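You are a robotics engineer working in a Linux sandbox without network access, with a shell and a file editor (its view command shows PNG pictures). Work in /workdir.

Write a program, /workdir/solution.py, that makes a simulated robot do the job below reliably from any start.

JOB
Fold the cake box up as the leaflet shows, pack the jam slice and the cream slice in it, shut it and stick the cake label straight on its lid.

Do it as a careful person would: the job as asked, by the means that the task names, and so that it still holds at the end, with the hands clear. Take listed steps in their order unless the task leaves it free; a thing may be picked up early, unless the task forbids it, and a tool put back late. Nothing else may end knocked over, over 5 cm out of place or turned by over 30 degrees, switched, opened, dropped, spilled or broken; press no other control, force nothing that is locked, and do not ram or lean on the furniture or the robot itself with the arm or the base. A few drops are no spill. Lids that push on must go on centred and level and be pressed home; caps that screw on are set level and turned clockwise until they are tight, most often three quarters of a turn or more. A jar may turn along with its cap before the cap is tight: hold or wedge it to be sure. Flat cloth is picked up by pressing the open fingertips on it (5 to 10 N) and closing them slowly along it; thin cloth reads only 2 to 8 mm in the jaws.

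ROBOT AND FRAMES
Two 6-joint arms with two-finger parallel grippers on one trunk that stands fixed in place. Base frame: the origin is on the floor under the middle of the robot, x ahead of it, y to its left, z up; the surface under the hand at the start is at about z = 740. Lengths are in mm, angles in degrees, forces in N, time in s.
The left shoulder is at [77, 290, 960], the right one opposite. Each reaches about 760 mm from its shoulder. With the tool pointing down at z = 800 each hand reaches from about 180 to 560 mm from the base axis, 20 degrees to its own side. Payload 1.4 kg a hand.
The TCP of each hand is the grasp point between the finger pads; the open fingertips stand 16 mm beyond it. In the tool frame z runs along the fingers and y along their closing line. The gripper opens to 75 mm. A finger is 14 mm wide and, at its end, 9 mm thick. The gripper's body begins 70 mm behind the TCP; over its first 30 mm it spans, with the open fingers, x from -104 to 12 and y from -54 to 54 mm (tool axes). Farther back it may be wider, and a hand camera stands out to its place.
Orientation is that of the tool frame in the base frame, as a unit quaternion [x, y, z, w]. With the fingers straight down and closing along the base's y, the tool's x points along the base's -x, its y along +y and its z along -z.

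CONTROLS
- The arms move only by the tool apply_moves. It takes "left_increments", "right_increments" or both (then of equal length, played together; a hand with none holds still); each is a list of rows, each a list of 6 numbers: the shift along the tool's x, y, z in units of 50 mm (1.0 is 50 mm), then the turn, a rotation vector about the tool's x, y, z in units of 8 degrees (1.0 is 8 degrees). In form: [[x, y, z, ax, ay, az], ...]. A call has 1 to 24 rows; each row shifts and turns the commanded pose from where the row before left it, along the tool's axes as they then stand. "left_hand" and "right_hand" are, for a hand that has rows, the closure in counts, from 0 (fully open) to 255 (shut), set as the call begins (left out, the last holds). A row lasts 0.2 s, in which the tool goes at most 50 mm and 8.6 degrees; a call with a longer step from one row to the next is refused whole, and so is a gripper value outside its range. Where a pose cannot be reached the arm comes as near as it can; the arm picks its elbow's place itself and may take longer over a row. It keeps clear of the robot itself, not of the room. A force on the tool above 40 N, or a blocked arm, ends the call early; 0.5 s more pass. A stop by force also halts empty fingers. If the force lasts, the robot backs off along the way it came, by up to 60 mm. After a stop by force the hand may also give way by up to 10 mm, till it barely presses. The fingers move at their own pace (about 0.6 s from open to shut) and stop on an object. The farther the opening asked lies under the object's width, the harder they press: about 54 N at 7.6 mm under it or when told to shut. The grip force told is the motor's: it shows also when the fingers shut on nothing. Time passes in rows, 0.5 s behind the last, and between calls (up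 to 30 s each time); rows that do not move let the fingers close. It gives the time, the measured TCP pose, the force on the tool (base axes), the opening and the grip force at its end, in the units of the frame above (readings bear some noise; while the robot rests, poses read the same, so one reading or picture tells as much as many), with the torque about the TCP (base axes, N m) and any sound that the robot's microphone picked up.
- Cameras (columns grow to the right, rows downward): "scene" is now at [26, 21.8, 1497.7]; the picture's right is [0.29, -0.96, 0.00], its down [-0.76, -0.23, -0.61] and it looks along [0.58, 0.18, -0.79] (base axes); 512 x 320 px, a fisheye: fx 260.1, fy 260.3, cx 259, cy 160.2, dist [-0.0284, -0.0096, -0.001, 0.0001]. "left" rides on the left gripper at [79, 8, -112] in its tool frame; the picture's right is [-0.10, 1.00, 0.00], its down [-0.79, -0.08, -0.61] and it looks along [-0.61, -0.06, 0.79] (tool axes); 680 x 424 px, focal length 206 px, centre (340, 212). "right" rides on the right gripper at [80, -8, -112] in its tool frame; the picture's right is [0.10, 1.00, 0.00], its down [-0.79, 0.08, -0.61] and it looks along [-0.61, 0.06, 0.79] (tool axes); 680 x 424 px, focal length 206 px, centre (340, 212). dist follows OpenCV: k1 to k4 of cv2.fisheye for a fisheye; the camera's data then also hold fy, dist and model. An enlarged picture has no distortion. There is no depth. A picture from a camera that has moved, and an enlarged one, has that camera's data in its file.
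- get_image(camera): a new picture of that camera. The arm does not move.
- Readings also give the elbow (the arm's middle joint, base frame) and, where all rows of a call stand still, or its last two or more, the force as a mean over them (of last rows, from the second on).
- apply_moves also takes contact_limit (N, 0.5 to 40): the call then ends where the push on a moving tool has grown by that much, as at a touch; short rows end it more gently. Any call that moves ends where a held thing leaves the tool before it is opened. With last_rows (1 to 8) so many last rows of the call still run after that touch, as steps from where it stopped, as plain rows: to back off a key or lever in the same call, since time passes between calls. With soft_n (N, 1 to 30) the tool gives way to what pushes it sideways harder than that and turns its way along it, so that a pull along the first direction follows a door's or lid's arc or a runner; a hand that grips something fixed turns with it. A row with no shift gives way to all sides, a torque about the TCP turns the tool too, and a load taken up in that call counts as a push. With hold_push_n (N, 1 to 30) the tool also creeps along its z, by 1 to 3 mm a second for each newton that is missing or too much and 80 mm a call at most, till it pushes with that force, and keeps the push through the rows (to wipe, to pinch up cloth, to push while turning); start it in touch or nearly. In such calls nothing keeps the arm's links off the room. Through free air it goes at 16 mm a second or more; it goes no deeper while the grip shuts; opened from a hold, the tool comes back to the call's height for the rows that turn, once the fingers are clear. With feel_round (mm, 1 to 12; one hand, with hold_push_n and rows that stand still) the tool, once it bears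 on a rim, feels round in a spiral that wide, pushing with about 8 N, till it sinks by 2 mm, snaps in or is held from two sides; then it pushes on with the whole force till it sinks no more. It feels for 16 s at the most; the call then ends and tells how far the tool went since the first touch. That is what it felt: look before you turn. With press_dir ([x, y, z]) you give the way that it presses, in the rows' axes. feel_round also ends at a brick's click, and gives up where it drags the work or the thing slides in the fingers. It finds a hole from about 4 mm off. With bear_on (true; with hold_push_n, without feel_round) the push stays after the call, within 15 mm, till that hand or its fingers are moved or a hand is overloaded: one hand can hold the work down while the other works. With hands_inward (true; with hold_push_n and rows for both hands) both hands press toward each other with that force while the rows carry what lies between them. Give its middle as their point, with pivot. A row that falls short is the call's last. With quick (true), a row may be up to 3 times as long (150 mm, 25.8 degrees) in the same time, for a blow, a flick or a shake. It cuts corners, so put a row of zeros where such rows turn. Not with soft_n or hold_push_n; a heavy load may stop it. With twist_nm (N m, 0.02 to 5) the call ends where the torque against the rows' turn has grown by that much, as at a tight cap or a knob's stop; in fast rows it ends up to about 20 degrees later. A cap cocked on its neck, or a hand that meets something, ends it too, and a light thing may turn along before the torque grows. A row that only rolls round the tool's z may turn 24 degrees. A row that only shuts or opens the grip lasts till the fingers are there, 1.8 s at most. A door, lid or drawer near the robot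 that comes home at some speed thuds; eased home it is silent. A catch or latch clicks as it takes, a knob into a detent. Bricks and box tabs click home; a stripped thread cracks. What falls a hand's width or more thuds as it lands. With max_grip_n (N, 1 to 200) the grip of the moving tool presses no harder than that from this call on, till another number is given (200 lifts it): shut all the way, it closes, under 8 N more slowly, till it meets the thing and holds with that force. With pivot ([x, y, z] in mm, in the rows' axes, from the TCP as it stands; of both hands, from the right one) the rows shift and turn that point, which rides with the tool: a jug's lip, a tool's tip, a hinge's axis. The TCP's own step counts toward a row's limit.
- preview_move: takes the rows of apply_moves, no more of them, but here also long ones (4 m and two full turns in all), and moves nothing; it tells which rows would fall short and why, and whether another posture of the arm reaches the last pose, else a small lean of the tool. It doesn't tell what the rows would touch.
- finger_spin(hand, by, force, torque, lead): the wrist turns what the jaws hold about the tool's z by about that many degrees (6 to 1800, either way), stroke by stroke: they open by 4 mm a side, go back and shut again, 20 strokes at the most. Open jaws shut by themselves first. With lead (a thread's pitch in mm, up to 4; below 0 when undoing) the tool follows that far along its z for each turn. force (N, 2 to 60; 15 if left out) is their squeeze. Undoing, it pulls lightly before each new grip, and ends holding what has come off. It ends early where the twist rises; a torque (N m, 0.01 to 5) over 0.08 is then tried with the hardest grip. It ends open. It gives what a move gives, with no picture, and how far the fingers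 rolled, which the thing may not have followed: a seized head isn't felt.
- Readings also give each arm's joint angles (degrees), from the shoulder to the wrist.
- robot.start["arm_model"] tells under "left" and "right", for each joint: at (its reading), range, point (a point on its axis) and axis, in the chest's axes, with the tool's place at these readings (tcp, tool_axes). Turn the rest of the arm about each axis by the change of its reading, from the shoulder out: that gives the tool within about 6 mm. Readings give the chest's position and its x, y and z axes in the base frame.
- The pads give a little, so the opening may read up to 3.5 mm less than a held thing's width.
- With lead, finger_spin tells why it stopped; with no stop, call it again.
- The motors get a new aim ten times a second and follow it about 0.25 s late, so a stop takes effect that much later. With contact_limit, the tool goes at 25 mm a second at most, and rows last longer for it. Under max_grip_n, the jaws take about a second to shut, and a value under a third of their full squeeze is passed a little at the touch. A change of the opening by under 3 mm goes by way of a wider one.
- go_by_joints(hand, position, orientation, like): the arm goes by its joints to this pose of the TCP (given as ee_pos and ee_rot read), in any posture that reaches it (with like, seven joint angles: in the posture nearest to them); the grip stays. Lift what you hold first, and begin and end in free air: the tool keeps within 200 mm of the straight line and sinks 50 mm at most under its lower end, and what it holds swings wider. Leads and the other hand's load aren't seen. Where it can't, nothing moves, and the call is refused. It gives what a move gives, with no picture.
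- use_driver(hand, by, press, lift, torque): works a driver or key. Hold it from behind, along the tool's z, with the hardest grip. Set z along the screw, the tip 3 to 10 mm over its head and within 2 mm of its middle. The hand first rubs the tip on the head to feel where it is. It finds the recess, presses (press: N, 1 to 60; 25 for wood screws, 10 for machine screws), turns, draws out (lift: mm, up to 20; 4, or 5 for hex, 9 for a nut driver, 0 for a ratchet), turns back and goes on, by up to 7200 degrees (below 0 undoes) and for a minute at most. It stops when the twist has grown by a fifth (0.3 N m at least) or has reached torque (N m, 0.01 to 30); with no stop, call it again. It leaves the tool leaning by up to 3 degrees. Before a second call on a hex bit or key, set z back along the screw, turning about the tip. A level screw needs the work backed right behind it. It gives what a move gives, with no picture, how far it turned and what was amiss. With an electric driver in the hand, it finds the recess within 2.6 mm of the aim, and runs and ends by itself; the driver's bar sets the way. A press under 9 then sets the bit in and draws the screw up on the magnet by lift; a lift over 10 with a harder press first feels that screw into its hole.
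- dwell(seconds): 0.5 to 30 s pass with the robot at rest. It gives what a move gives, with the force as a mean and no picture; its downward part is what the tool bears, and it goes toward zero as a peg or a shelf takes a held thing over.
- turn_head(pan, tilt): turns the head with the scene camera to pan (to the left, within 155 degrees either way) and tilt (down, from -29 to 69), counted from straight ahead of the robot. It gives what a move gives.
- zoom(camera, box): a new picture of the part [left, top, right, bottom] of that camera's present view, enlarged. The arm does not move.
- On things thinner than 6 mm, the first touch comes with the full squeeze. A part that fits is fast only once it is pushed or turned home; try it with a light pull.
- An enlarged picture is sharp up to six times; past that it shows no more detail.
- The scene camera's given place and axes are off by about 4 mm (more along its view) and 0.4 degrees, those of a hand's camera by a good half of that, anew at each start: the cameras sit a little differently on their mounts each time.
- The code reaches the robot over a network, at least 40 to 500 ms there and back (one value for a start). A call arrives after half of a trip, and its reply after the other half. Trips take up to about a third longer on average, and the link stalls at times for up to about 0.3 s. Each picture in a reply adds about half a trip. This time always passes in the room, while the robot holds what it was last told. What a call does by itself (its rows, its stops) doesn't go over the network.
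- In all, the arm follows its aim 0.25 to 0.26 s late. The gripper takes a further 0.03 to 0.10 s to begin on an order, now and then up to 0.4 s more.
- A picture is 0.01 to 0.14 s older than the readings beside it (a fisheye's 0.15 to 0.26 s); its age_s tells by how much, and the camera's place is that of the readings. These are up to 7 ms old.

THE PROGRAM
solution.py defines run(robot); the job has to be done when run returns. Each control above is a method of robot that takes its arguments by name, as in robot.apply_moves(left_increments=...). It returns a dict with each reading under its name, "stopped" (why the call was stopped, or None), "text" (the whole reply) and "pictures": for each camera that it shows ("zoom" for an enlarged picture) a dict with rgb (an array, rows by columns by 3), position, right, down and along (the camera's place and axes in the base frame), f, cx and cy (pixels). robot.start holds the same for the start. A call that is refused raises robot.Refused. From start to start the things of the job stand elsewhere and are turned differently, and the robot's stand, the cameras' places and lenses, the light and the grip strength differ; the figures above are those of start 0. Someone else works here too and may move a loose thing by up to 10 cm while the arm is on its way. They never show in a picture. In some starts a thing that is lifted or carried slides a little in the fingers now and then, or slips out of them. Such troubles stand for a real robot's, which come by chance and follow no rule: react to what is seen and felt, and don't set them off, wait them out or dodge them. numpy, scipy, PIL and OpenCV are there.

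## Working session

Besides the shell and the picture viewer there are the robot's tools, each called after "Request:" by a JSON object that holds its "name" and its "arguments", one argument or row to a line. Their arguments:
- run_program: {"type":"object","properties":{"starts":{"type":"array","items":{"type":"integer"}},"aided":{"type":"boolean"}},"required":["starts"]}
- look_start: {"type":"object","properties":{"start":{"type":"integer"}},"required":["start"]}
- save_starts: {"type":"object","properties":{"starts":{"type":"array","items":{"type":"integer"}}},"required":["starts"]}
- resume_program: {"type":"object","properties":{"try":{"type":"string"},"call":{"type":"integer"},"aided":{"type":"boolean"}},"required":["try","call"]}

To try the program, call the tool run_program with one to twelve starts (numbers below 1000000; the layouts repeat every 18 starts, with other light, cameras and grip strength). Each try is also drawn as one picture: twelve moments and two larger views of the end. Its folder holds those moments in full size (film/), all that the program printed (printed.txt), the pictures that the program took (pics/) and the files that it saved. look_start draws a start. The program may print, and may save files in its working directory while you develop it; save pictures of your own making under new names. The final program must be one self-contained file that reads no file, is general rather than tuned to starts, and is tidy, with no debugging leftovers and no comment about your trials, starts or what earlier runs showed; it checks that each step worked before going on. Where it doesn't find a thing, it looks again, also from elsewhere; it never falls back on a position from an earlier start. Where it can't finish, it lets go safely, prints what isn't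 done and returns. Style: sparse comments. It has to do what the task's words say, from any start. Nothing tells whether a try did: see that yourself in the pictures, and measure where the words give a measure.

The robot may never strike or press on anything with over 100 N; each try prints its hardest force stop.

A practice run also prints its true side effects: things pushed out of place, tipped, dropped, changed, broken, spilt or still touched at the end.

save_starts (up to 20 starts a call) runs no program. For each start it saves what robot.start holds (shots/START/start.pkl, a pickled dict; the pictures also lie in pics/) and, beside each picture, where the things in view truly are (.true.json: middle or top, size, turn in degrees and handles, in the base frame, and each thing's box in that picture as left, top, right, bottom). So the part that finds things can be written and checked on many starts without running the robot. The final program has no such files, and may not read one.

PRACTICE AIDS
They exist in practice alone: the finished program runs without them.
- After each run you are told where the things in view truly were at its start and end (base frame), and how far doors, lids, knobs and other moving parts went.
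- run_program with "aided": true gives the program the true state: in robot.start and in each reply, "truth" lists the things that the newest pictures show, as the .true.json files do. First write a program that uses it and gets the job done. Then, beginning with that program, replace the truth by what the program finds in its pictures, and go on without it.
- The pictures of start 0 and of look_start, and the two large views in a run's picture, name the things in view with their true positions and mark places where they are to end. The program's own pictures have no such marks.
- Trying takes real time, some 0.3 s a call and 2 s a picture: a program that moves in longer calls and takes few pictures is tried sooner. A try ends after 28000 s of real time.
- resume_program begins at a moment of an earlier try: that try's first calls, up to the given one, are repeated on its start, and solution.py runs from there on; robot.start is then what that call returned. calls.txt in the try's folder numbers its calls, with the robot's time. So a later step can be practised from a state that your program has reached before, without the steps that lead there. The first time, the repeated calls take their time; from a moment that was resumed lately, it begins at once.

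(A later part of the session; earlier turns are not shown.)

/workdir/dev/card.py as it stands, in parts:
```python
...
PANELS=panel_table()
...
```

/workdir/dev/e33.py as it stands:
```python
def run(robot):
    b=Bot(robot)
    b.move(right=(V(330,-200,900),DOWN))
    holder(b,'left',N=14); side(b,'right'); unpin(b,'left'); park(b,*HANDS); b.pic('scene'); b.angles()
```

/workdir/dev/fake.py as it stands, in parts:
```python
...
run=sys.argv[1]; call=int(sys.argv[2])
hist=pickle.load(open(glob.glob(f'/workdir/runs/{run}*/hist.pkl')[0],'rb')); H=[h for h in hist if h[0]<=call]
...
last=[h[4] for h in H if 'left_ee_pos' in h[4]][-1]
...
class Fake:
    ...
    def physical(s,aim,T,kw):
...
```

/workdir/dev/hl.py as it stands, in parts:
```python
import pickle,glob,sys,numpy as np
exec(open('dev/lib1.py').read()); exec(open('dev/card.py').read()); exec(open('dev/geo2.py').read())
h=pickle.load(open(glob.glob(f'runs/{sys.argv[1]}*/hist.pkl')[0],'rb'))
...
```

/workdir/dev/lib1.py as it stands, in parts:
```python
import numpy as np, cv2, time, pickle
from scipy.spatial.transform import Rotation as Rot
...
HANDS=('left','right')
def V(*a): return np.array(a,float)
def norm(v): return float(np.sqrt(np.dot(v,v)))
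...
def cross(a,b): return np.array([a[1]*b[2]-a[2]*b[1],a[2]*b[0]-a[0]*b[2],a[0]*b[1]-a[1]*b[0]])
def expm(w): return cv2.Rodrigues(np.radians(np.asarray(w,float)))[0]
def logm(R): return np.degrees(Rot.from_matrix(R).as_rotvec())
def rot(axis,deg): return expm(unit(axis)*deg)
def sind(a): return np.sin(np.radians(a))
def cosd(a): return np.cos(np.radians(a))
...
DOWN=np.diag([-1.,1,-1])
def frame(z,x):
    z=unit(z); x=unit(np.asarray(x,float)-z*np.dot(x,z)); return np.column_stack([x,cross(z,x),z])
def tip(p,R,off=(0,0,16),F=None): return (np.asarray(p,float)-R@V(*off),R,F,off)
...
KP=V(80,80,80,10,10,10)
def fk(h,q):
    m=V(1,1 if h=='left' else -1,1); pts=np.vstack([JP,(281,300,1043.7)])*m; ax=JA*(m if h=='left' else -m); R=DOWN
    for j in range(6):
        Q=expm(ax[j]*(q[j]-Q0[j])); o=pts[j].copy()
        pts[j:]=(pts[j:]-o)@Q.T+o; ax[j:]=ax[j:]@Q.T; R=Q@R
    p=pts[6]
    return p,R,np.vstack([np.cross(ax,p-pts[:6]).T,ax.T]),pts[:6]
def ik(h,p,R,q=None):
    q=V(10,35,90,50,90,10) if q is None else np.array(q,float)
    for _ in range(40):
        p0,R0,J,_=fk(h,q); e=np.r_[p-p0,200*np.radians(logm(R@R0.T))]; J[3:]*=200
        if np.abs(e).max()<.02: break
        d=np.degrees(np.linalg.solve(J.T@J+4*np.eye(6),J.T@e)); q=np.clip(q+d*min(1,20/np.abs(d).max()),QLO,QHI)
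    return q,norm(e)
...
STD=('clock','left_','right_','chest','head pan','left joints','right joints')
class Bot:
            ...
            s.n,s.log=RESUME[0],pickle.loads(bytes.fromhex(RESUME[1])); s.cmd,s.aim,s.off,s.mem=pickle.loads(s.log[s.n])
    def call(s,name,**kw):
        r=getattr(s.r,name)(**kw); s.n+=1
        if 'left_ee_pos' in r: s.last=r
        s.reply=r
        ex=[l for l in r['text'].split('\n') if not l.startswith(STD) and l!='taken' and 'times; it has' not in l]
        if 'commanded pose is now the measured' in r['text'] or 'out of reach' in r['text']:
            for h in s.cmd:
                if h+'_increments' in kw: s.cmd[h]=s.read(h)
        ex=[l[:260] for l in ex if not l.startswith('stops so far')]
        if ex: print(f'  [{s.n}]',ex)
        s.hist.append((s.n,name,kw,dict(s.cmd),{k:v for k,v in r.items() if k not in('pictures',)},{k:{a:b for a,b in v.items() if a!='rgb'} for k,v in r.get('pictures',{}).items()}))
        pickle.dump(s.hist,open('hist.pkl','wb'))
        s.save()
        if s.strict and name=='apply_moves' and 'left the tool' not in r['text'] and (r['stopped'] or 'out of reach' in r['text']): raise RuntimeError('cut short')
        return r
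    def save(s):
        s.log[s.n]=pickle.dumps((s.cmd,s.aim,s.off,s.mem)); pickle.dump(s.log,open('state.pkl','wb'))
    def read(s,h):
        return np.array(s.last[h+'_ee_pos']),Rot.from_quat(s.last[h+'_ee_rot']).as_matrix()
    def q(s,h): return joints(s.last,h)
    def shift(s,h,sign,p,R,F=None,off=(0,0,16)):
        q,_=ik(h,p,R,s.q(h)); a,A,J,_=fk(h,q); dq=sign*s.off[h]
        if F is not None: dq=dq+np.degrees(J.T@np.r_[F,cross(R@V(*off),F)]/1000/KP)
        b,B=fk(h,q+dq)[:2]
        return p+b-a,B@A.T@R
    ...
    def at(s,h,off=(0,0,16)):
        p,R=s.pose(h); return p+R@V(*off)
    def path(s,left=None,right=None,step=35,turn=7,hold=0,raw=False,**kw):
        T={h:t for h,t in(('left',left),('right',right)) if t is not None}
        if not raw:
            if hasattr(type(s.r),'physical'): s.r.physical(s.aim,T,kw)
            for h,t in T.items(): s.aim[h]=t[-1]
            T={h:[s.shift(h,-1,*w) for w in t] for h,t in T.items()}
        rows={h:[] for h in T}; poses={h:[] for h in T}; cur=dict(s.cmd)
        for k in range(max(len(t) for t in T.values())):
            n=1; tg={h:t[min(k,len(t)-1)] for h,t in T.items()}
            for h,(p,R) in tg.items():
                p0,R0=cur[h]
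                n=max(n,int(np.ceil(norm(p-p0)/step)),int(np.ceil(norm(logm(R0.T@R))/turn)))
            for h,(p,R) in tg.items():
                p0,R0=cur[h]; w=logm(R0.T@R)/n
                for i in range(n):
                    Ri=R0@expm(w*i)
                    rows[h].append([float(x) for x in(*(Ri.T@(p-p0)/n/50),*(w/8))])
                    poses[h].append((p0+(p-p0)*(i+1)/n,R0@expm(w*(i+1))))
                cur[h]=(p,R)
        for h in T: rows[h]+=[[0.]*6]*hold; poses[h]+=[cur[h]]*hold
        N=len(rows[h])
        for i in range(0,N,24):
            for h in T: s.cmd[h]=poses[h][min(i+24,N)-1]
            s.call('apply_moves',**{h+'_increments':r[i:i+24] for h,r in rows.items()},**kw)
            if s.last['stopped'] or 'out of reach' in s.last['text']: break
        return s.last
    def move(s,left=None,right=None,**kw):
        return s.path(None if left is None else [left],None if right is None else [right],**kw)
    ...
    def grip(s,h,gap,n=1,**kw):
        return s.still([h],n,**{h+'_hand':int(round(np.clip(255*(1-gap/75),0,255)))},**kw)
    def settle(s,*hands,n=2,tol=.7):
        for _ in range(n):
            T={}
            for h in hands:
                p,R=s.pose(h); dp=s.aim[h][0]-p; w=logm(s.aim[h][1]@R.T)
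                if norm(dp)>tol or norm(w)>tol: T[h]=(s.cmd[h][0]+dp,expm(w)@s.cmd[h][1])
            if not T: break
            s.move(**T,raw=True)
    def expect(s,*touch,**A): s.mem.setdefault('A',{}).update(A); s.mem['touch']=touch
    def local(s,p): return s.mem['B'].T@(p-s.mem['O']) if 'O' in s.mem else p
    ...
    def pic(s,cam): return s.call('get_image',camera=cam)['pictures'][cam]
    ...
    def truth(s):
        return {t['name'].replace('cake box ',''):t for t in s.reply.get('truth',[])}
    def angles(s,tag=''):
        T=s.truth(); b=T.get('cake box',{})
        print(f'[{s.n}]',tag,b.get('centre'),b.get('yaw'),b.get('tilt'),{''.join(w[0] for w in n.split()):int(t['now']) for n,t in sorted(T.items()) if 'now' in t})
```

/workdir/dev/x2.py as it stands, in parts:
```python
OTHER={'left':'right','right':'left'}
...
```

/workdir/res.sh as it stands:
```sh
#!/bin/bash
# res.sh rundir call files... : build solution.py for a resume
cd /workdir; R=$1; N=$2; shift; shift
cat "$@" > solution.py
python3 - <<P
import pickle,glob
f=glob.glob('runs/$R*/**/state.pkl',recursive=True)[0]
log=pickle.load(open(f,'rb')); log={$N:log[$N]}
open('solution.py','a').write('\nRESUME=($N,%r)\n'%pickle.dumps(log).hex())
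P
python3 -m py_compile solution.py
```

```bash
cd /workdir; for r in 050 051 052 053 054 055; do ls -l --time-style=full-iso runs/$r*/ | awk '{print $7,$9}' | tr '\n' ' '; echo; done; tail -3 runs/052*/calls.txt | cut -c1-200; cat dev/cal.py dev/vis0.py
```

```text
  00:00:00.000000000 calls.txt 14:39:14.913692229 film 00:00:00.000000000 film.png 14:38:51.761692229 hist.pkl 14:38:51.743878554 pics 14:38:51.767944516 printed.txt 14:35:38.137692229 solution.py 14:38:51.767944516 state.pkl 
  00:00:00.000000000 calls.txt 14:46:50.113692229 film 00:00:00.000000000 film.png 14:46:13.181692229 hist.pkl 14:43:39.727584228 pics 14:46:13.189692229 printed.txt 14:43:35.993086172 solution.py 14:46:13.185592590 state.pkl 
  00:00:00.000000000 calls.txt 14:53:45.965692229 film 00:00:00.000000000 film.png 14:53:20.217692229 hist.pkl 14:53:20.194561819 pics 14:53:20.223234558 printed.txt 14:48:56.810963265 solution.py 14:53:20.223234558 state.pkl 
  00:00:00.000000000 calls.txt 15:02:10.349692229 film 00:00:00.000000000 film.png 15:01:50.593692229 hist.pkl 15:01:50.583178158 pics 15:01:50.597599544 printed.txt 14:58:36.130946702 solution.py 15:01:50.597599544 state.pkl 
  00:00:00.000000000 calls.txt 15:08:27.525692229 film 00:00:00.000000000 film.png 15:08:04.465692229 hist.pkl 15:08:04.434902188 pics 15:08:04.469021471 printed.txt 15:03:45.269320821 solution.py 15:08:04.469021471 state.pkl 
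  00:00:00.000000000 calls.txt 15:11:39.037692229 film 00:00:00.000000000 film.png 15:11:13.765716813 hist.pkl 15:11:13.732297793 pics 15:11:13.768877530 printed.txt 15:09:30.017713248 solution.py 15:11:13.768877530 state.pkl 
118 166.0 s apply_moves
119 168.0 s apply_moves
120 168.1 s get_image
from scipy.optimize import least_squares
def own_mask(c):
    dark=(c['rgb'].astype(int).sum(-1)<170).astype(np.uint8); dark[:170]=0; dark[:,:165]=0; dark[:,515:]=0
    return cv2.dilate(dark,np.ones((7,7),np.uint8)).astype(np.float32)
def true_cam(b,h,c):
    tp,tR=b.read(h); a,A=b.pose(h); p0,R0=campose(c); m=b.mem.get('mount',{}).get(h,np.zeros(6))
    return withpose(c,a+A@(tR.T@(p0-tp)+m[:3]),A@expm(m[3:])@tR.T@R0)
def bundle(shots,O,B):
    def res(x):
        out=[x[:2]/15,x[2:3]/3]; D=rot(Z,x[2])
        for k,h in enumerate(HANDS):
            off,m=x[3+12*k:9+12*k],x[9+12*k:15+12*k]
            out+=[off/V(1,1,1.2,2,2,3),m[:3]/1.5,m[3:]/.2]
            for hh,q,cp,cR,p,R in shots:
                if hh!=h: continue
                a,A=fk(h,q+off)[:2]; p=O+V(x[0],x[1],0)+D@(p-O); E=D@R@(A@expm(m[3:])@cR).T
                out+=[(p-E@A@(cp+m[:3])-a)/1.,logm(E)/.3]
        return np.concatenate(out)
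    r=least_squares(res,np.zeros(27),loss='soft_l1',f_scale=2); return r.x,r.fun
def calibrate(b,O,B):
    shots=[]; C=O+B@V(0,30,0)
    for h,s in(('right',-1),('left',1)):
        for dx,dy,z,yaw,side,back in((-70,70,870,0,0,0),(-30,110,850,70,0,0),(-40,40,840,-35,30,0),(0,60,840,20,10,20),(-50,100,830,100,25,5)):
            R=rot(X,-s*side)@rot(Y,-back)@rot(Z,-s*yaw)@DOWN; p=V(max(C[0]+dx,290),C[1]+s*dy,z)
            for _ in range(12):
                if ik(h,p,R)[1]<.1 and ik(h,p,R)[0][3]<80: break
                p+=unit(V(77,s*290,z)-p)*15
            b.move(**{h:(p,R)},step=48,turn=8.5,hold=1); c=b.pic(h)
            cp,cR,good,n,rms,_=fit_camera(true_cam(b,h,c),O,B,own_mask(c))
            tp,tR=b.read(h); p0,R0=campose(c); print(h,good,n,round(rms,2))
            if good>60: shots.append((h,ik(h,tp,tR,b.q(h))[0],tR.T@(p0-tp),tR.T@R0,cp,cR))
        b.move(**{h:(V(250,s*330,960),DOWN)},step=48,turn=8.5)
    x,r=bundle(shots,O,B); np.set_printoptions(precision=2); print(x[:3],'\n',x[3:15],'\n',x[15:],'rms',np.sqrt((r**2).mean())); np.set_printoptions(precision=1)
    b.off={'left':x[3:9],'right':x[15:21]}; b.mem.update(mount={'left':x[9:15],'right':x[21:27]},O=O+V(x[0],x[1],0),B=rot(Z,x[2])@B); pickle.dump(shots,open('shots.pkl','wb'))

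TABLE=740.0
def outline():
    arc=[(51.3+22*np.cos(a),212.1+22*np.sin(a)) for a in np.radians(np.arange(0,91,15))]
    notch=[(10.5*np.sin(a),-98+10.5*np.cos(a)) for a in np.radians(np.arange(0,91,22.5))]
    ear=[(83.5,97),(100,95.5),(125.2,81),(125.2,53),(121,48.6)]
    side=[(125,46.9),(138,46.9),(138,44.2),(193.3,41.2),(193.3,9),(195.2,8.5)]
    half=notch+[(83.5,-98)]+[(u,-v) for u,v in ear+side]+(ear+side)[::-1]+[(83.5,98),(77.5,98),(77.5,100.5),(84,101.6),(90.7,104.1),(100.7,111.6),(110.7,123.1),(121.4,138.3),(121.4,167.8),(77.5,182.6),(77.5,187.5),(73.3,187.5)]+arc
    return np.array(half+[(-u,v) for u,v in half[::-1][:-1]])
def samples(poly,step=5):
    P=[];N=[]
    for a,b in zip(poly,np.roll(poly,-1,0)):
        L=np.linalg.norm(b-a)
        if L<5: continue
        d=(b-a)/L; n=max(1,int(L/step))
        for t in (np.arange(n)+.5)/n: P.append(a+(b-a)*t); N.append((d[1],-d[0]))
    P,N=np.array(P),np.array(N)
    return np.c_[P,np.full(len(P),1.5)],np.c_[N,np.zeros(len(N))]
OUT_P,OUT_N=samples(outline())
def campose(c): return V(*c['position']),np.column_stack([c['right'],c['down'],c['along']])
def withpose(c,p,R): return dict(c,position=p,right=R[:,0],down=R[:,1],along=R[:,2])
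def sample(img,uv):
    uv=(uv-.5).astype(np.float32)
    return cv2.remap(img,uv[...,0],uv[...,1],cv2.INTER_LINEAR,borderMode=cv2.BORDER_REPLICATE)
def pink_edges(c,P,N,reach,mask=None):
    """offset (px) of the card's edge along each projected normal"""
    img=c['rgb'].astype(np.float32); H,W=img.shape[:2]
    uv=proj(c,P); t=proj(c,P+np.cross(Z,N))-uv; n=np.c_[t[:,1],-t[:,0]]; n/=np.linalg.norm(n,axis=1)[:,None]
    n*=np.sign(((proj(c,P+N)-uv)*n).sum(1))[:,None]
    s=np.arange(-reach-4,reach+4.01,.5); G=uv[:,None]+n[:,None]*s[None,:,None]
    rgb=sample(img,G); D=rgb[...,0]-rgb[...,1]; S=rgb.sum(-1)+30; C=D/S
    g=(D[:,:-4]-D[:,4:])[:,6:-6]; ci,co=C[:,:-16],C[:,16:]
    g=g/S[:,:-16]*((ci>.06)&(ci<.2)&(co<.045))
    k=g.argmax(1); i=np.arange(len(k)); kk=np.clip(k,1,g.shape[1]-2)
    a,b,d=g[i,kk-1],g[i,kk],g[i,kk+1]
    off=s[8:-8][k]+np.clip(.25*(a-d)/np.minimum(a-2*b+d,-1e-6),-.5,.5)
    E=uv+n*off[:,None]
    ok=(g[i,k]>.02)&(E>5).all(1)&(E<(W-5,H-5)).all(1)&((P-c['position'])@c['along']>20)
    if mask is not None: ok&=sample(mask,E[None])[0]<.5
    return E,n,ok
def fit_camera(c,O,B,mask=None,reaches=(30,16,8,4,3)):
    p,R=campose(c); P=O+OUT_P@B.T; N=OUT_N@B.T
    for reach in reaches:
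        E,n,ok=pink_edges(withpose(c,p,R),P,N,reach,mask)
        for it in range(6):
            f=lambda x:((proj(withpose(c,p+x[:3],Rot.from_rotvec(x[3:]/200).as_matrix()@R),P[ok])-E[ok])*n[ok]).sum(1)
            r=f(np.zeros(6)); J=np.array([(f(e*.01)-r)/.01 for e in np.eye(6)]).T
            w=1/(1+(r/(reach/6 if it>1 else reach/2))**2)
            x=-np.linalg.solve(J.T@(J*w[:,None])+.01*np.eye(6),J.T@(w*r))
            p=p+x[:3]; R=Rot.from_rotvec(x[3:]/200).as_matrix()@R
    good=np.abs(r)<1
    return p,R,good.sum(),ok.sum(),np.sqrt(np.mean(r[good]**2)),(E[ok],r,ok)
```

```bash
cd /workdir; cat dev/geo2.py; grep -v "^  \[" runs/044*/printed.txt | cut -c1-170 | head -40
```

```text
def links(h,q):
    m=V(1,1 if h=='left' else -1,1); pts=JP*m; ax=JA*(m if h=='left' else -m); R=np.eye(3); F=[]
    for j in range(6):
        Q=expm(ax[j]*(q[j]-Q0[j])); o=pts[j].copy()
        pts[j:]=(pts[j:]-o)@Q.T+o; ax[j:]=ax[j:]@Q.T; R=Q@R
        F.append((o,R*m))
    return F[2:]
WR=[(0,0,0,0,40),(0,60,0,30,38),(0,120,0,50,36),(0,180,5,55,37),(0,245,0,60,35),(1,1,-35,-13,30),(1,1,20,0,30),(1,63,1,-50,39),(1,68,-5,-76,34),(1,74,0,-81,31),(2,-31,-10,-6,27),(2,-45,-3,-16,31),(2,20,8,5,43)]
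BODY=[(x,y,z,5) for x in np.linspace(-101,8,8) for y in np.linspace(-48,48,7) for z in(-76,-98) if abs(y)<(45 if x<-90 else 99)]+[(-44,0,-115,32),(-44,0,-135,32)]+[(79+a,b,-112+c,8) for a in(-10,10) for b in(-12,12) for c in(-12,8)]+[(52,0,-122,9),(25,0,-115,9)]
FING=[(x,y,z,3) for z in np.linspace(13,-68,10) for x in np.linspace(4.5,-4.5-.8*(13-z),5) for y in(3,5+.06*(13-z))]
def spheres(h,q,gap):
    F=links(h,q); p,R=fk(h,q)[:2]; W=np.array([[*(F[l][0]+F[l][1]@V(x,y,z)),r] for l,x,y,z,r in WR])
    f=np.array(FING); T=np.vstack([BODY,f+(0,gap/2,0,0),(f+(0,gap/2,0,0))*(1,-1,1,1)])
    return np.vstack([W,np.c_[p+T[:,:3]@R.T,T[:,3]]])
def clear(a,b):
    d=np.linalg.norm(a[:,None,:3]-b[None,:,:3],axis=-1)-a[:,3][:,None]-b[:,3]; i,j=np.unravel_index(d.argmin(),d.shape); return d[i,j],part(i),part(j)
def part(i): return 'arm%d'%WR[i][0] if i<len(WR) else 'cam' if len(WR)+len(BODY)-10<=i<len(WR)+len(BODY) else 'body' if i<len(WR)+len(BODY) else 'fing'
def deck(a):
    d=np.hypot(np.maximum(a[:,0]-166,0),np.maximum(a[:,2]-866,0))-a[:,3]; return d.min(),part(d.argmin())
FTIP=[(x,y,z,1.5) for z in np.linspace(14.5,-68,22) for x in np.linspace(6,-6-.8*(14.5-z),int(3+(14.5-z)/7)) for y in(1.5,6.5+.12*(14.5-z))]
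def hand_cloud(p,R,gap):
    f=np.array(FTIP); T=np.vstack([BODY,f+(0,gap/2,0,0),(f+(0,gap/2,0,0))*(1,-1,1,1)])
    return p+T[:,:3]@R.T,T
def card_hits(p,R,gap,O,B,A,margin=2,skip=8):
    P,T=hand_cloud(p,R,gap); P=(P-O)@B; out={}
    for name,(Q,t) in fold(A).items():
        poly=np.array(PANELS[name][3],float); L=(P-t)@Q; a=poly; d=np.roll(poly,-1,0)-a; ok=(d**2).sum(1)>0; a,d=a[ok],d[ok]
        w=L[:,None,:2]-a; s=np.clip((w*d).sum(-1)/(d*d).sum(-1),0,1); e=np.linalg.norm(w-s[...,None]*d,axis=-1).min(1)
        cr=((a[:,1]>L[:,1:2])!=(a[:,1]+d[:,1]>L[:,1:2]))&(w[...,0]<w[...,1]*d[:,0]/np.where(d[:,1]==0,1e-9,d[:,1])); e[cr.sum(1)%2==1]=0
        D=np.hypot(e,L[:,2])-.75-T[:,3]; D[T[:,2]>16-skip]=99; i=D.argmin()
        if D[i]<margin: out[name]=(int(round(D[i])),'up%d'%(16-T[i,2]))
    return out
104 pin [84.0, -0.0, 0.1, 0.0, 0.3] ([353.0, -74.0, 741.0], -2.0, 0) [-24.  135.3  -2.3] [  1.   -0.6 -15.8]
110 45 [84.0, -0.0, 0.1, 26.1, 0.3] ([353.0, -74.0, 741.0], -2.0, 0) [-19.9 227.1  21.2] [ 0.6 -8.1  2.3]
111 60 [84.0, -0.0, 0.1, 36.9, 0.3] ([353.0, -74.0, 741.0], -2.0, 0) [-20.2 222.8  28.8] [-0.2 -5.7  2.1]
112 75 [84.0, -0.0, 0.0, 57.0, 0.3] ([353.0, -74.0, 741.0], -2.0, 0) [-20.1 210.7  39.9] [ 0.  -6.2 -3.6]
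113 95 [84.0, -0.0, 0.1, 106.1, 0.3] ([353.0, -74.0, 741.0], -2.0, 0) [-19.7 177.   39.5] [ 4.3 -2.9 -1.8]
114 115 [84.0, -0.0, 0.1, 126.7, 0.3] ([353.0, -74.0, 741.0], -2.0, 0) [-20.8 162.8  33.8] [-0.3 -1.3 -1.6]
115 off [84.0, -0.0, 0.1, 63.6, 0.3] ([353.0, -74.0, 741.0], -2.0, 0) [-24.4 249.3  53.4] [1.3 0.3 2.1]
120 pin [84.0, 0.0, 0.0, 63.5, 0.3] ([353.0, -74.0, 741.0], -2.0, 0) [-22.7  -7.1  -2.1] [  1.8   0.2 -15.6]
124 grip [84.0, 0.0, -0.0, 62.8, 0.4] ([353.0, -74.0, 741.0], -2.0, 0) [-23.1 198.1  21.4] [ 5.5 -2.1 -0.9]
[124]  l [-23.1 198.1  21.4] lean [-0.2 27. ] err [-1.1  0.8  1. ] [-0.5 -0.   0.3] F [ 0.3 -0.6  0.4] q [ 16  31 121  19  63  16] gap 0.7 44.3
125 (15, 22, 55) [84.0, 12.7, 6.3, 36.9, 0.4] ([353.0, -74.0, 741.0], -2.0, 0) [-22.3 195.4  61.6] [1.  1.1 3.2]
126 (35, 47, 70) [84.0, 33.9, 9.0, 27.6, 0.4] ([353.0, -73.0, 741.0], -2.0, 0) [-22.  162.1 113.7] [ 4.4 -3.2  4.5]
127 (55, 70, 82) [84.0, 57.2, 8.6, 16.1, 0.4] ([353.0, -73.0, 741.0], -1.0, 0) [-23.3 113.6 150.6] [ 14.8 -12.1   7.5]
128 (78, 93, 92) [84.0, 85.1, 7.6, -2.6, 0.4] ([353.0, -73.0, 741.0], -1.0, 0) [-22.7  46.  167.1] [ 16.7 -18.6   9.8]
129 (55, 55, 75) [84.0, 51.9, 3.3, 22.0, 0.4] ([353.0, -73.0, 741.0], -1.0, 0) [-22.1 135.8 138.7] [-3.4  4.7 -2.2]
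130 (35, 20, 55) [84.0, 23.7, -0.4, 33.8, 0.4] ([353.0, -73.0, 741.0], -1.0, 0) [-22.8 190.1  76.9] [ 1.5  0.7 -2.2]
131 (30, 0, 45) [84.0, 11.4, -2.9, 38.3, 0.4] ([353.0, -73.0, 741.0], -2.0, 0) [-23.5 201.2  41.7] [ 2.3 -4.4 -4.4]
132 (45, -5, 45) [83.9, 12.2, -4.0, 38.9, 0.4] ([353.0, -75.0, 741.0], -1.0, 0) [-23.6 197.1  42.8] [ -0.2 -11.8  -1.6]
133 (65, 8, 45) [83.9, 23.5, -5.3, 30.8, 0.4] ([353.0, -77.0, 741.0], -1.0, 0) [-25.  187.5  68.5] [  6.1 -13.3  -3.2]
134 (90, 30, 55) [83.8, 57.7, -25.6, 26.4, 0.4] ([354.0, -82.0, 741.0], -1.0, 0) [-22.7 151.  112.9] [ -2.9 -11.9  -7.7]
135 (110, 50, 68) [83.7, 114.9, -67.2, 18.4, 0.4] ([354.0, -82.0, 741.0], -1.0, 0) [-21.9  84.5 136.1] [ 1.4 -4.  -3.3]
136 (130, 70, 82) [83.7, 140.2, -78.6, 20.5, -4.6] ([354.0, -82.0, 741.0], -1.0, 0) [-21.4  42.3 137.5] [ 1.8 -3.4 -5.1]
137 free [83.7, 80.1, -40.0, 42.1, -1.1] ([356.0, -158.0, 742.0], -2.0, 1) [-18.7  41.1 135.4] [-1.4 -0.5 -5.4]
138 (145, 78, 88) [83.7, 65.5, -39.2, 68.0, -1.1] ([354.0, -215.0, 746.0], -2.0, 6) [-18.   15.3 103.4] [-6.7  6.3 -3. ]
139 (160, 84, 92) [83.7, 65.1, -32.4, 93.6, -1.1] ([355.0, -239.0, 765.0], -1.0, 31) [-18.1   4.9  57.8] [ 20.9 -25.1   3.6]
140 (140, 80, 88) [83.7, 64.9, -32.1, 56.4, -1.1] ([351.0, -197.0, 741.0], -2.0, 0) [-18.7  21.3 124.1] [-4.9  4.1 -0.7]
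141 (110, 65, 80) [83.7, 68.3, -32.1, 38.6, -1.1] ([349.0, -133.0, 747.0], -2.0, 6) [-22.2  71.  148.4] [-2.3  2.1  0.5]
142 (88, 52, 75) [83.7, 68.3, -32.1, 35.0, -1.1] ([349.0, -99.0, 745.0], -2.0, 5) [-22.9 110.  142.3] [-1.   1.1  0.3]
144 rest [83.7, 68.8, -33.9, 34.9, None] ([349.0, -99.0, 741.0], -2.0, 0) [-25.5 123.8 192.2] [ 9.5 -3.5  5.4]
[146]  [349.0, -99.0, 741.0] -2.0 0 {'bw': 68, 'fw': 83, 'lbe': -1, 'lfe': -29, 'liw': 83, 'llw': 0, 'low': 0, 'l': -33, 'rfe': -27, 'tf': 34}
```

```bash
cd /workdir; python3 - <<'E'
s=open('dev/lib1.py').read()
a=s.index("    def call(s,name"); z=s.index("    def save(s)")
s=s[:a]+'''    def call(s,name,**kw):
        r=getattr(s.r,name)(**kw); s.n+=1
        if 'left_ee_pos' in r: s.last=r
        s.reply=r
        ex=[l for l in r['text'].split('\\n') if not l.startswith(STD) and l!='taken' and 'times; it has' not in l]
        if 'commanded pose is now the measured' in r['text']: s.cmd={h:s.read(h) for h in HANDS}
        elif 'out of reach' in r['text']: s.cmd.update({h:s.read(h) for h in HANDS if h+'_increments' in kw})
        ex=[l[:200] for l in ex if not l.startswith('stops so far')]
        if ex: print(f'  [{s.n}]',ex)
        s.hist.append((s.n,name,kw,dict(s.cmd),{k:v for k,v in r.items() if k not in('pictures',)},{k:{a:b for a,b in v.items() if a!='rgb'} for k,v in r.get('pictures',{}).items()}))
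        s.save()
        return r
    def dump(s):
        pickle.dump(s.hist,open('hist.pkl','wb')); pickle.dump(s.log,open('state.pkl','wb'))
'''+s[z:]
s=s.replace("; pickle.dump(s.log,open('state.pkl','wb'))\n    def read","\n    def read")
a=s.index("    def path(s,left"); z=s.index("    def move(s,left")
s=s[:a]+'''    def path(s,left=None,right=None,step=48,turn=8.5,hold=0,raw=False,**kw):
        """way points per hand; a bare number among them sets the length of the rows from there on"""
        T={}; pace={}
        for h,way in zip(HANDS,(left,right)):
            for w in way or ():
                if np.isscalar(w): pace[len(T.get(h,()))]=w
                else: T.setdefault(h,[]).append(w)
        if not raw:
            if hasattr(type(s.r),'physical'): s.r.physical(s.aim,T,kw)
            for h,t in T.items(): s.aim[h]=t[-1]
            T={h:[s.shift(h,-1,*w) for w in t] for h,t in T.items()}
        poses={h:[s.cmd[h]] for h in T}
        for k in range(max(map(len,T.values()))):
            step=pace.get(k,step); legs={h:(*poses[h][-1],*t[min(k,len(t)-1)]) for h,t in T.items()}
            n=int(max(max(norm(p-p0)/step,norm(logm(R0.T@R))/turn) for p0,R0,p,R in legs.values()))+1
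            for h,(p0,R0,p,R) in legs.items(): poses[h]+=[(p0+(p-p0)*i/n,R0@expm(logm(R0.T@R)*i/n)) for i in range(1,n+1)]
        poses={h:t+t[-1:]*hold for h,t in poses.items()}; N=len(poses[h])-1
        for i in range(0,N,24):
            part={h:t[i:i+25] for h,t in poses.items()}; s.cmd.update({h:t[-1] for h,t in part.items()}); before=dict(s.cmd)
            r=s.call('apply_moves',**{h+'_increments':[[*map(float,R0.T@(p-p0)/50),*map(float,logm(R0.T@R)/8)] for (p0,R0),(p,R) in zip(t,t[1:])] for h,t in part.items()},**kw)
            if 'left the tool' in r['text']:
                done=i+int(re.search(r'row (\\d+)',r['text'])[1])
                return s.path(**{h:poses[h][min(done,N):] if h in T else [before[h]] for h in HANDS},raw=True,**kw)
            if r['stopped'] or 'out of reach' in r['text']: raise RuntimeError('cut short')
        return s.last
'''+s[z:]
s=s.replace("import numpy as np, cv2, time, pickle","import numpy as np, cv2, time, pickle, re")
s+='''def run(robot):
    b=Bot(robot)
    try: main(b)
    finally: b.dump()
'''
open('dev/lib2.py','w').write(s)
E
cat > dev/s1.py <<'E'
SIDE={'right':1,'left':-1}; OTHER={'left':'right','right':'left'}
def where(b):
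    t=b.truth()['cake box']; O=V(*t['centre'][:2],740)
    if 'd' not in b.mem: b.mem['d']=(b.mem['O']-O,b.mem['B']@rot(Z,-t['yaw']))
    O=O+b.mem['d'][0]; B=b.mem['d'][1]@rot(Z,t['yaw']); b.mem.update(O=O,B=B)
    return O,B,lambda u,v,z:O+B@V(u,v,z)
def ang(b,*names):
    T={''.join(w[0] for w in n.split()):t['now'] for n,t in b.truth().items() if 'now' in t}
    K=b.mem.setdefault('ang',{}); K.update(T)
    return [K.get(n,0)+(0 if n in T else .001) for n in names]
def load(b,h,I=(0,0,16)):
    q=ik(h,*b.read(h),b.q(h))[0]; qc=ik(h,*b.cmd[h],q)[0]; p,R,J,_=fk(h,q); w=np.linalg.solve(J.T,KP*np.radians(qc-q)*1000)
    return w[:3],w[3:]-cross(R@V(*I),w[:3])
def st(b,t,h,I,*names):
    c=b.truth().get('cake box',{}); print(b.n,int(b.last['clock']),t,*[f'{n}={a:.0f}'+'?'*(abs(a*10-round(a*10))>.005) for n,a in zip(names,ang(b,*names))],'|',*[int(x) for x in c.get('centre',())[:2]],c.get('yaw'),c.get('tilt') or '',np.round(b.local(b.at(h,I))).astype(int),np.round(b.mem['B'].T@load(b,h,I)[0]).astype(int))
def cnt(gap): return int(round(255*(1-gap/75)))
def go(b,h,*way,gap=None,**kw):
    if gap is not None: kw[h+'_hand']=cnt(gap)
    return b.path(**{h:way},**kw)
def park(b,*hs): b.move(**{h:(V(260,-SIDE[h]*300,930),DOWN) for h in hs})
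def pin(b,h,P,R,N,I):
    go(b,h,tip(P+Z*70,R,I),35,tip(P+Z*6,R,I),gap=0); b.settle(h,n=1)
    go(b,h,15,tip(P,R,I,-Z*4),tip(P,R,I,-Z*N)); b.mem['pin',h]=(P,R,I)
def unpin(b,h,up=80):
    P,R,I=b.mem['pin',h]; go(b,h,25,tip(P,R,I,-Z*3),tip(P+Z*8,R,I),45,tip(P+Z*up,R,I))
def arcfn(H,o,cam):
    R0=frame(-Z,cam); ax=cross(Z,o); I=(0,-8*np.sign(R0[:,1]@o),16)
    def f(a,r,dz=0,lean=-3,P=0,N=0,F=0):
        d=o*cosd(a)+Z*sind(a); n=Z*cosd(a)-o*sind(a)
        return tip(H+d*r+Z*dz,rot(ax,lean)@R0,I,-d*P-Z*N+n*F)
    f.I=I
    return f
def lift(b,h,f,L,top=45,P=5):
    go(b,h,f(0,L+8,65),35,f(0,L+8,5),gap=0); b.settle(h)
    go(b,h,8,f(0,L+8,0,-3,0,5),f(0,L,0,-3,3,5),*[f(0,L,0,-3,P+1,4)]*2,5,*[f(a,L,0,-3,P) for a in(6,12,20,30,45) if a<=top])
def shift_slice(b,name,to,yaw2,h='left'):
    t=b.truth()[name]; P=V(*t['centre'][:2],745)+b.mem.get('d',[0])[0]; yaw=(t['yaw']+135)%180-135
    R=rot(Z,yaw)@DOWN; R2=rot(Z,yaw2)@DOWN; Q=V(*to,745)
    go(b,h,tip(P+Z*70,R),tip(P+Z*30,R),gap=75); b.settle(h,n=1); go(b,h,15,tip(P,R)); b.grip(h,0,1,max_grip_n=8)
    go(b,h,35,tip(P+Z*50,R),tip(Q+Z*50,R2),tip(Q+Z*8,R2),tip(Q,R2),hold=1); b.grip(h,75,1,max_grip_n=200); go(b,h,tip(Q+Z*80,R2))
def sideflap(b,h,v=-18):
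    O,B,W=where(b); U,Vv=B[:,0],B[:,1]; s=SIDE[h]; g=OTHER[h]; nm=[h[0]+n for n in('ow','wt','iw')]; b.expect(*nm)
    b.move(**{h:tip(W(s*215,v,110),frame(-Z,-Vv)),g:tip(W(s*20,v,110),rot(Vv,-s*30)@frame(-Z,-Vv))})
    pin(b,g,W(s*100,v,1.5),rot(Vv,-s*48)@frame(-Z,-Vv),11,(0,8*s,16))
    f=arcfn(W(s*138,v,0),s*U,-Vv); lift(b,h,f,55.3,top=20)
    go(b,h,8,*[f(*p) for p in((32,55,-3,0,3,0,1),(42,55,-3,0,2,0,1),(42,52,0,30,1,0,1),(42,48,0,50,1,0,2),(42,34,0,50,3,0,3),(45,21,0,50,4,0,4),(60,20,0,50,1,0,5))]); st(b,60,h,f.I,*nm)
    go(b,h,8,*[f(*p) for p in((80,20,0,48,0,0,5),(100,22,0,45,0,0,5),(120,24,0,42,0,0,5),(140,25,0,42,0,0,5),(155,25,0,42,0,0,6))]); st(b,155,h,f.I,*nm)
    go(b,h,15,f(140,28,0,42),f(110,32,0,38),f(70,45,0,30),30,f(65,90,0,20)); b.expect(**{nm[1]:78,nm[2]:4}); unpin(b,g); st(b,'flap',h,f.I,*nm)
def carry(b,h,s,O2,yaw2,n=8):
    O,B,W=where(b); yaw=np.degrees(np.arctan2(B[1,0],B[0,0])); L=frame(-Z,-Y); G=V(s*141,0,28); b.expect('riw','liw')
    def f(t,dz=0):
        Bt=rot(Z,yaw+(yaw2-yaw)*t); return tip(O+(V(*O2,740)-O)*t+Bt@G+Z*dz,Bt@L)
    go(b,h,f(0,65),f(0,32),gap=45); b.settle(h,n=1); go(b,h,15,f(0)); b.grip(h,0,1,max_grip_n=20); b.mem.update(O=V(*O2,740),B=rot(Z,yaw2)); b.expect(*PANELS)
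    go(b,h,35,*[f(t/n) for t in range(1,n+1)],turn=7,hold=1); b.grip(h,45,1,max_grip_n=200); b.expect(); go(b,h,f(1,55)); st(b,'carried',h,(0,0,16))
def front(b):
    O,B,W=where(b); U,Vv=B[:,0],B[:,1]; h='right'; nm=('fw','lfe','rfe'); f=arcfn(W(-22,-46,0),-Vv,-U); R=rot(U,-35)@frame(-Z,-U); b.expect('fw')
    b.move(left=tip(W(-22,40,100),R),right=f(0,60,90))
    pin(b,'left',W(-22,22,1.5),R,16,(0,8,16)); lift(b,h,f,52,P=7)
    go(b,h,8,*[f(*p) for p in((60,52,-3,0,4,0,1),(75,52,-8,8,2,0,3),(95,40,0,20,1,0,5),(120,38,0,30,0,0,6),(145,36,0,33,0,0,7),(168,36,2,33,0,10))]); st(b,168,h,f.I,*nm)
    go(b,h,15,f(160,36,2,33,0,5),f(130,38,0,30),f(85,42,0,20),30,f(75,80,0,10)); b.expect(fw=80,lfe=-20,rfe=-20); unpin(b,'left'); st(b,'front',h,f.I,*nm)
def back(b):
    O,B,W=where(b); U,Vv=B[:,0],B[:,1]; nm=('fw','bw','l','tf'); h='left'; I=(0,0,16)
    g=arcfn(W(-22,187.6,0),Vv,-U); R=lambda lean:rot(U,lean)@frame(-Z,-U); b.expect('tf')
    b.move(left=g(0,55,65),right=tip(W(-22,-10,85),R(20)))
    pin(b,'right',W(-22,138,1.5),R(35),16,(0,-8,16)); lift(b,h,g,46.4,P=7)
    go(b,h,8,*[g(*p) for p in((60,46,-2,0,4,0,1),(75,46,-6,8,2,0,3),(95,37,0,20,1,0,5),(115,35,0,30,0,0,7))]); st(b,115,h,g.I,*nm)
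    go(b,h,12,g(80,38,0,25),g(45,44,0,25),25,g(40,80,5,25)); unpin(b,'right'); b.expect(tf=64)
    pin(b,'right',W(-22,-2,1.5),R(25),16,(0,-8,16)); b.expect('tf','l')
    def z(be,th,ps,P=0,Ft=0,d=22):
        e=lambda a:Vv*cosd(a)+Z*sind(a)
        return tip(W(-22,46,.7)+52*e(be)+89.6*e(th)+d*e(ps),R(ps-90),F=-P*e(th)+Ft*e(th+90))
    go(b,h,z(0,0,62,d=62),gap=24); b.settle(h,n=1); go(b,h,15,z(0,0,62)); b.grip(h,0,1,max_grip_n=35); st(b,'grip',h,I,*nm)
    for way in(((15,22,55,-2,1),(35,47,70,-2,1),(55,70,80,-2,1),(68,82,82,-1,1)),((55,55,75,-1,0),(35,20,55,0,-1),(30,0,45,3,-1),(45,-5,45,6)),((65,8,45,7),(90,30,55,8)),((110,50,68,9),(130,70,82,10))):
        go(b,h,18,*[z(*p) for p in way],turn=7); st(b,way[-1][:3],h,I,*nm)
    go(b,h,18,z(115,58,72,4),z(85,42,65),z(70,35,65)); b.grip(h,30,1,max_grip_n=200); go(b,h,z(70,35,65,d=70)); b.expect(bw=70,l=-35,tf=34); unpin(b,'right'); st(b,'back',h,I,*nm)
def holder(b,h,u=45,v=-18,lean=22,N=10):
    O,B,W=where(b); U,Vv=B[:,0],B[:,1]; s=SIDE[h]; b.expect()
    pin(b,h,W(s*u,v,1.5),rot(Vv,s*lean)@rot(U,5)@frame(-Z,-Vv),N,(0,-8*s,16))
def clamp(b,h,u=141,z=24,gap=30,v=-8,N=3,lean=10):
    O,B,W=where(b); U,Vv=B[:,0],B[:,1]; s=SIDE[h]; R=frame(-Z,-Vv); P=W(s*u,v,z); b.expect(h[0]+'iw',h[0]+'ow',h[0]+'wt')
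    go(b,h,tip(P+Z*65,R),tip(P+Z*36,R),gap=gap); b.settle(h,n=1); go(b,h,15,tip(P,R))
    b.grip(h,0,1,max_grip_n=25); Q=rot(Vv,s*lean); go(b,h,tip(P-Z*z+Q@Z*z,Q@R,F=-Z*N)); b.mem['clamp',h]=(P,R,gap)
def unclamp(b,h):
    P,R,gap=b.mem['clamp',h]; b.expect(h[0]+'iw',h[0]+'ow',h[0]+'wt'); go(b,h,tip(P,R)); b.grip(h,gap,1,max_grip_n=200); go(b,h,tip(P+Z*70,R))
def ear(b,h,t,top=150):
    O,B,W=where(b); U,Vv=B[:,0],B[:,1]; s=SIDE[h]; nm=('fw',h[0]+'fe') if t<0 else('bw',h[0]+'be',h[0]+'lw','l')
    def e(wall,a,up=0,yaw=None,r=33,z=25,N=0):
        d=Vv*t*cosd(wall)+Z*sind(wall); n=Z*cosd(wall)-Vv*t*sind(wall)
        P=W(s*83.3,t*46,.7)+d*z+(s*U*cosd(a)+n*sind(a))*r
        y=a if yaw is None else yaw; o=s*U*cosd(y)-t*Vv*sind(y); R=rot(cross(Z,o),28*(t>0))@frame(-Z,t*o)
        return tip(P-R[:,2]*up,R,F=-Z*N)
    w,a0=ang(b,*nm[:2]); I=(0,0,16); b.expect(**dict(zip(nm,ang(b,*nm))))
    k=dict(yaw=max(a0,14)) if t<0 else {}; gap=36 if t<0 else 22
    go(b,h,e(w,a0,up=65,**k),e(w,a0,up=28,**k),gap=gap); b.settle(h,n=1); go(b,h,15,e(w,a0,**k)); b.expect(*nm[:2],**{nm[0]:90})
    go(b,h,10,e(w,14) if t<0 else e(88,0)); b.grip(h,0,1,max_grip_n=8); st(b,'grip',h,I,*nm)
    go(b,h,12,*[e(90,a,N=1.5) for a in(45,90,120,top)]); st(b,top,h,I,*nm); go(b,h,15,e(90,120),e(90,88))
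    b.grip(h,24,1,max_grip_n=200); b.expect(*nm[:2],**{nm[0]:78,nm[1]:80}); go(b,h,20,e(88,85,up=60)); st(b,'ear',h,I,*nm)
def side(b,h):
    O,B,W=where(b); U,Vv=B[:,0],B[:,1]; s=SIDE[h]; nm=('fw','bw')+tuple(h[0]+n for n in('fe','be','ow','wt','iw'))
    def f(u,z,lean,gap,P=0,N=0): return tip(W(s*u,-4,z),rot(Vv,s*lean)@rot(U,12)@frame(-Z,-Vv),(0,-s*gap/2,16),-s*U*P-Z*N)
    def a(al,r,P): return f(85.6+r*cosd(al),r*sind(al),0,75,P,-1)
    I=(0,-s*37.5,16); b.expect(*nm[4:])
    go(b,h,f(156,80,0,75),gap=75); b.settle(h,n=1)
    go(b,h,15,f(156,50,0,75),f(148,5,0,75),12,f(146,0,0,75,0,5),f(139,0,0,75,3,5),*[f(139,0,0,75,6,4)]*2); b.expect(*nm[2:])
    go(b,h,6,*[a(*p) for p in((15,53,5),(35,53,4),(55,52,3),(72,51,2))]); st(b,72,h,I,*nm)
    go(b,h,8,f(94,47,0,75,1),f(88,43,20,75),f(88,43,45,75)); st(b,'tilt',h,I,*nm)
    go(b,h,f(88,43,45,40),gap=40,hold=1); go(b,h,8,f(88,40,0,40,0,1),f(88,26,0,40,0,2),f(88,3,0,40,0,4),hold=1); st(b,'down',h,(0,-s*20,16),*nm)
    for gap in(28,18,13,8):
        go(b,h,4,f(87,3,0,gap,0,2),gap=gap,hold=2); st(b,gap,h,(0,-s*gap/2,16),*nm); print('   gap',b.last[h+'_finger_gap'],b.last[h+'_gripper_force'])
    b.grip(h,18,1); b.expect(*nm[2:],**{n:90 for n in nm[2:]}); go(b,h,20,f(92,40,0,18),40,f(92,90,0,18)); st(b,'side',h,I,*nm)
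def aside(b,h): go(b,h,(V(320,-SIDE[h]*230,900),DOWN))
E
cat > dev/e34.py <<'E'
def main(b):
    where(b); shift_slice(b,'jam slice',(330,360),0)
    sideflap(b,'left'); aside(b,'right'); carry(b,'left',-1,(385,0),-90); sideflap(b,'right'); park(b,'left'); carry(b,'right',1,(355,-70),0)
    front(b); back(b); park(b,'left'); carry(b,'right',1,(370,0),-90)
    clamp(b,'left'); ear(b,'right',-1); ear(b,'right',1); unclamp(b,'left')
    clamp(b,'right'); ear(b,'left',-1); ear(b,'left',1); unclamp(b,'right'); aside(b,'right')
    holder(b,'left'); side(b,'right'); unpin(b,'left'); aside(b,'left'); holder(b,'right',u=38); side(b,'left'); unpin(b,'right'); park(b,*HANDS); b.pic('scene'); b.angles()
E
sed -i "s/^NL=src.*/NL=0/; s/^if \"ang\" in globals.*/ang=lambda b,*n:[b.mem.get('A',{}).get(x,0) for x in n]/; s/^Bot.save=.*/Bot.save=Bot.dump=lambda s:None/" dev/fake.py
./res.sh 035 26 dev/lib2.py dev/card.py dev/s1.py dev/e34.py; python3 dev/fake.py 035 26 | cut -c1-250
```

```text
108 ['run:139', 'main:282', 'ear:262', 'go:185'] {'r>riw': (1, 'up29', 0)}
113 ['run:139', 'main:282', 'ear:260', 'go:185'] {'r>rlw': (2, 'up25', 0)}
114 ['run:139', 'main:282', 'ear:261', 'go:185'] {'r>rlw': (-2, 'up36', 0)}
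116 ['run:139', 'main:282', 'ear:262', 'go:185'] {'r>rlw': (0, 'up32', 0)}
131 ['run:139', 'main:283', 'ear:262', 'go:185'] {'l>liw': (1, 'up29', 0)}
136 ['run:139', 'main:283', 'ear:260', 'go:185'] {'l>llw': (-1, 'up29', 0)}
137 ['run:139', 'main:283', 'ear:261', 'go:185'] {'l>llw': (-2, 'up36', 0)}
139 ['run:139', 'main:283', 'ear:262', 'go:185'] {'l>llw': (0, 'up32', 0)}
dry run done
```

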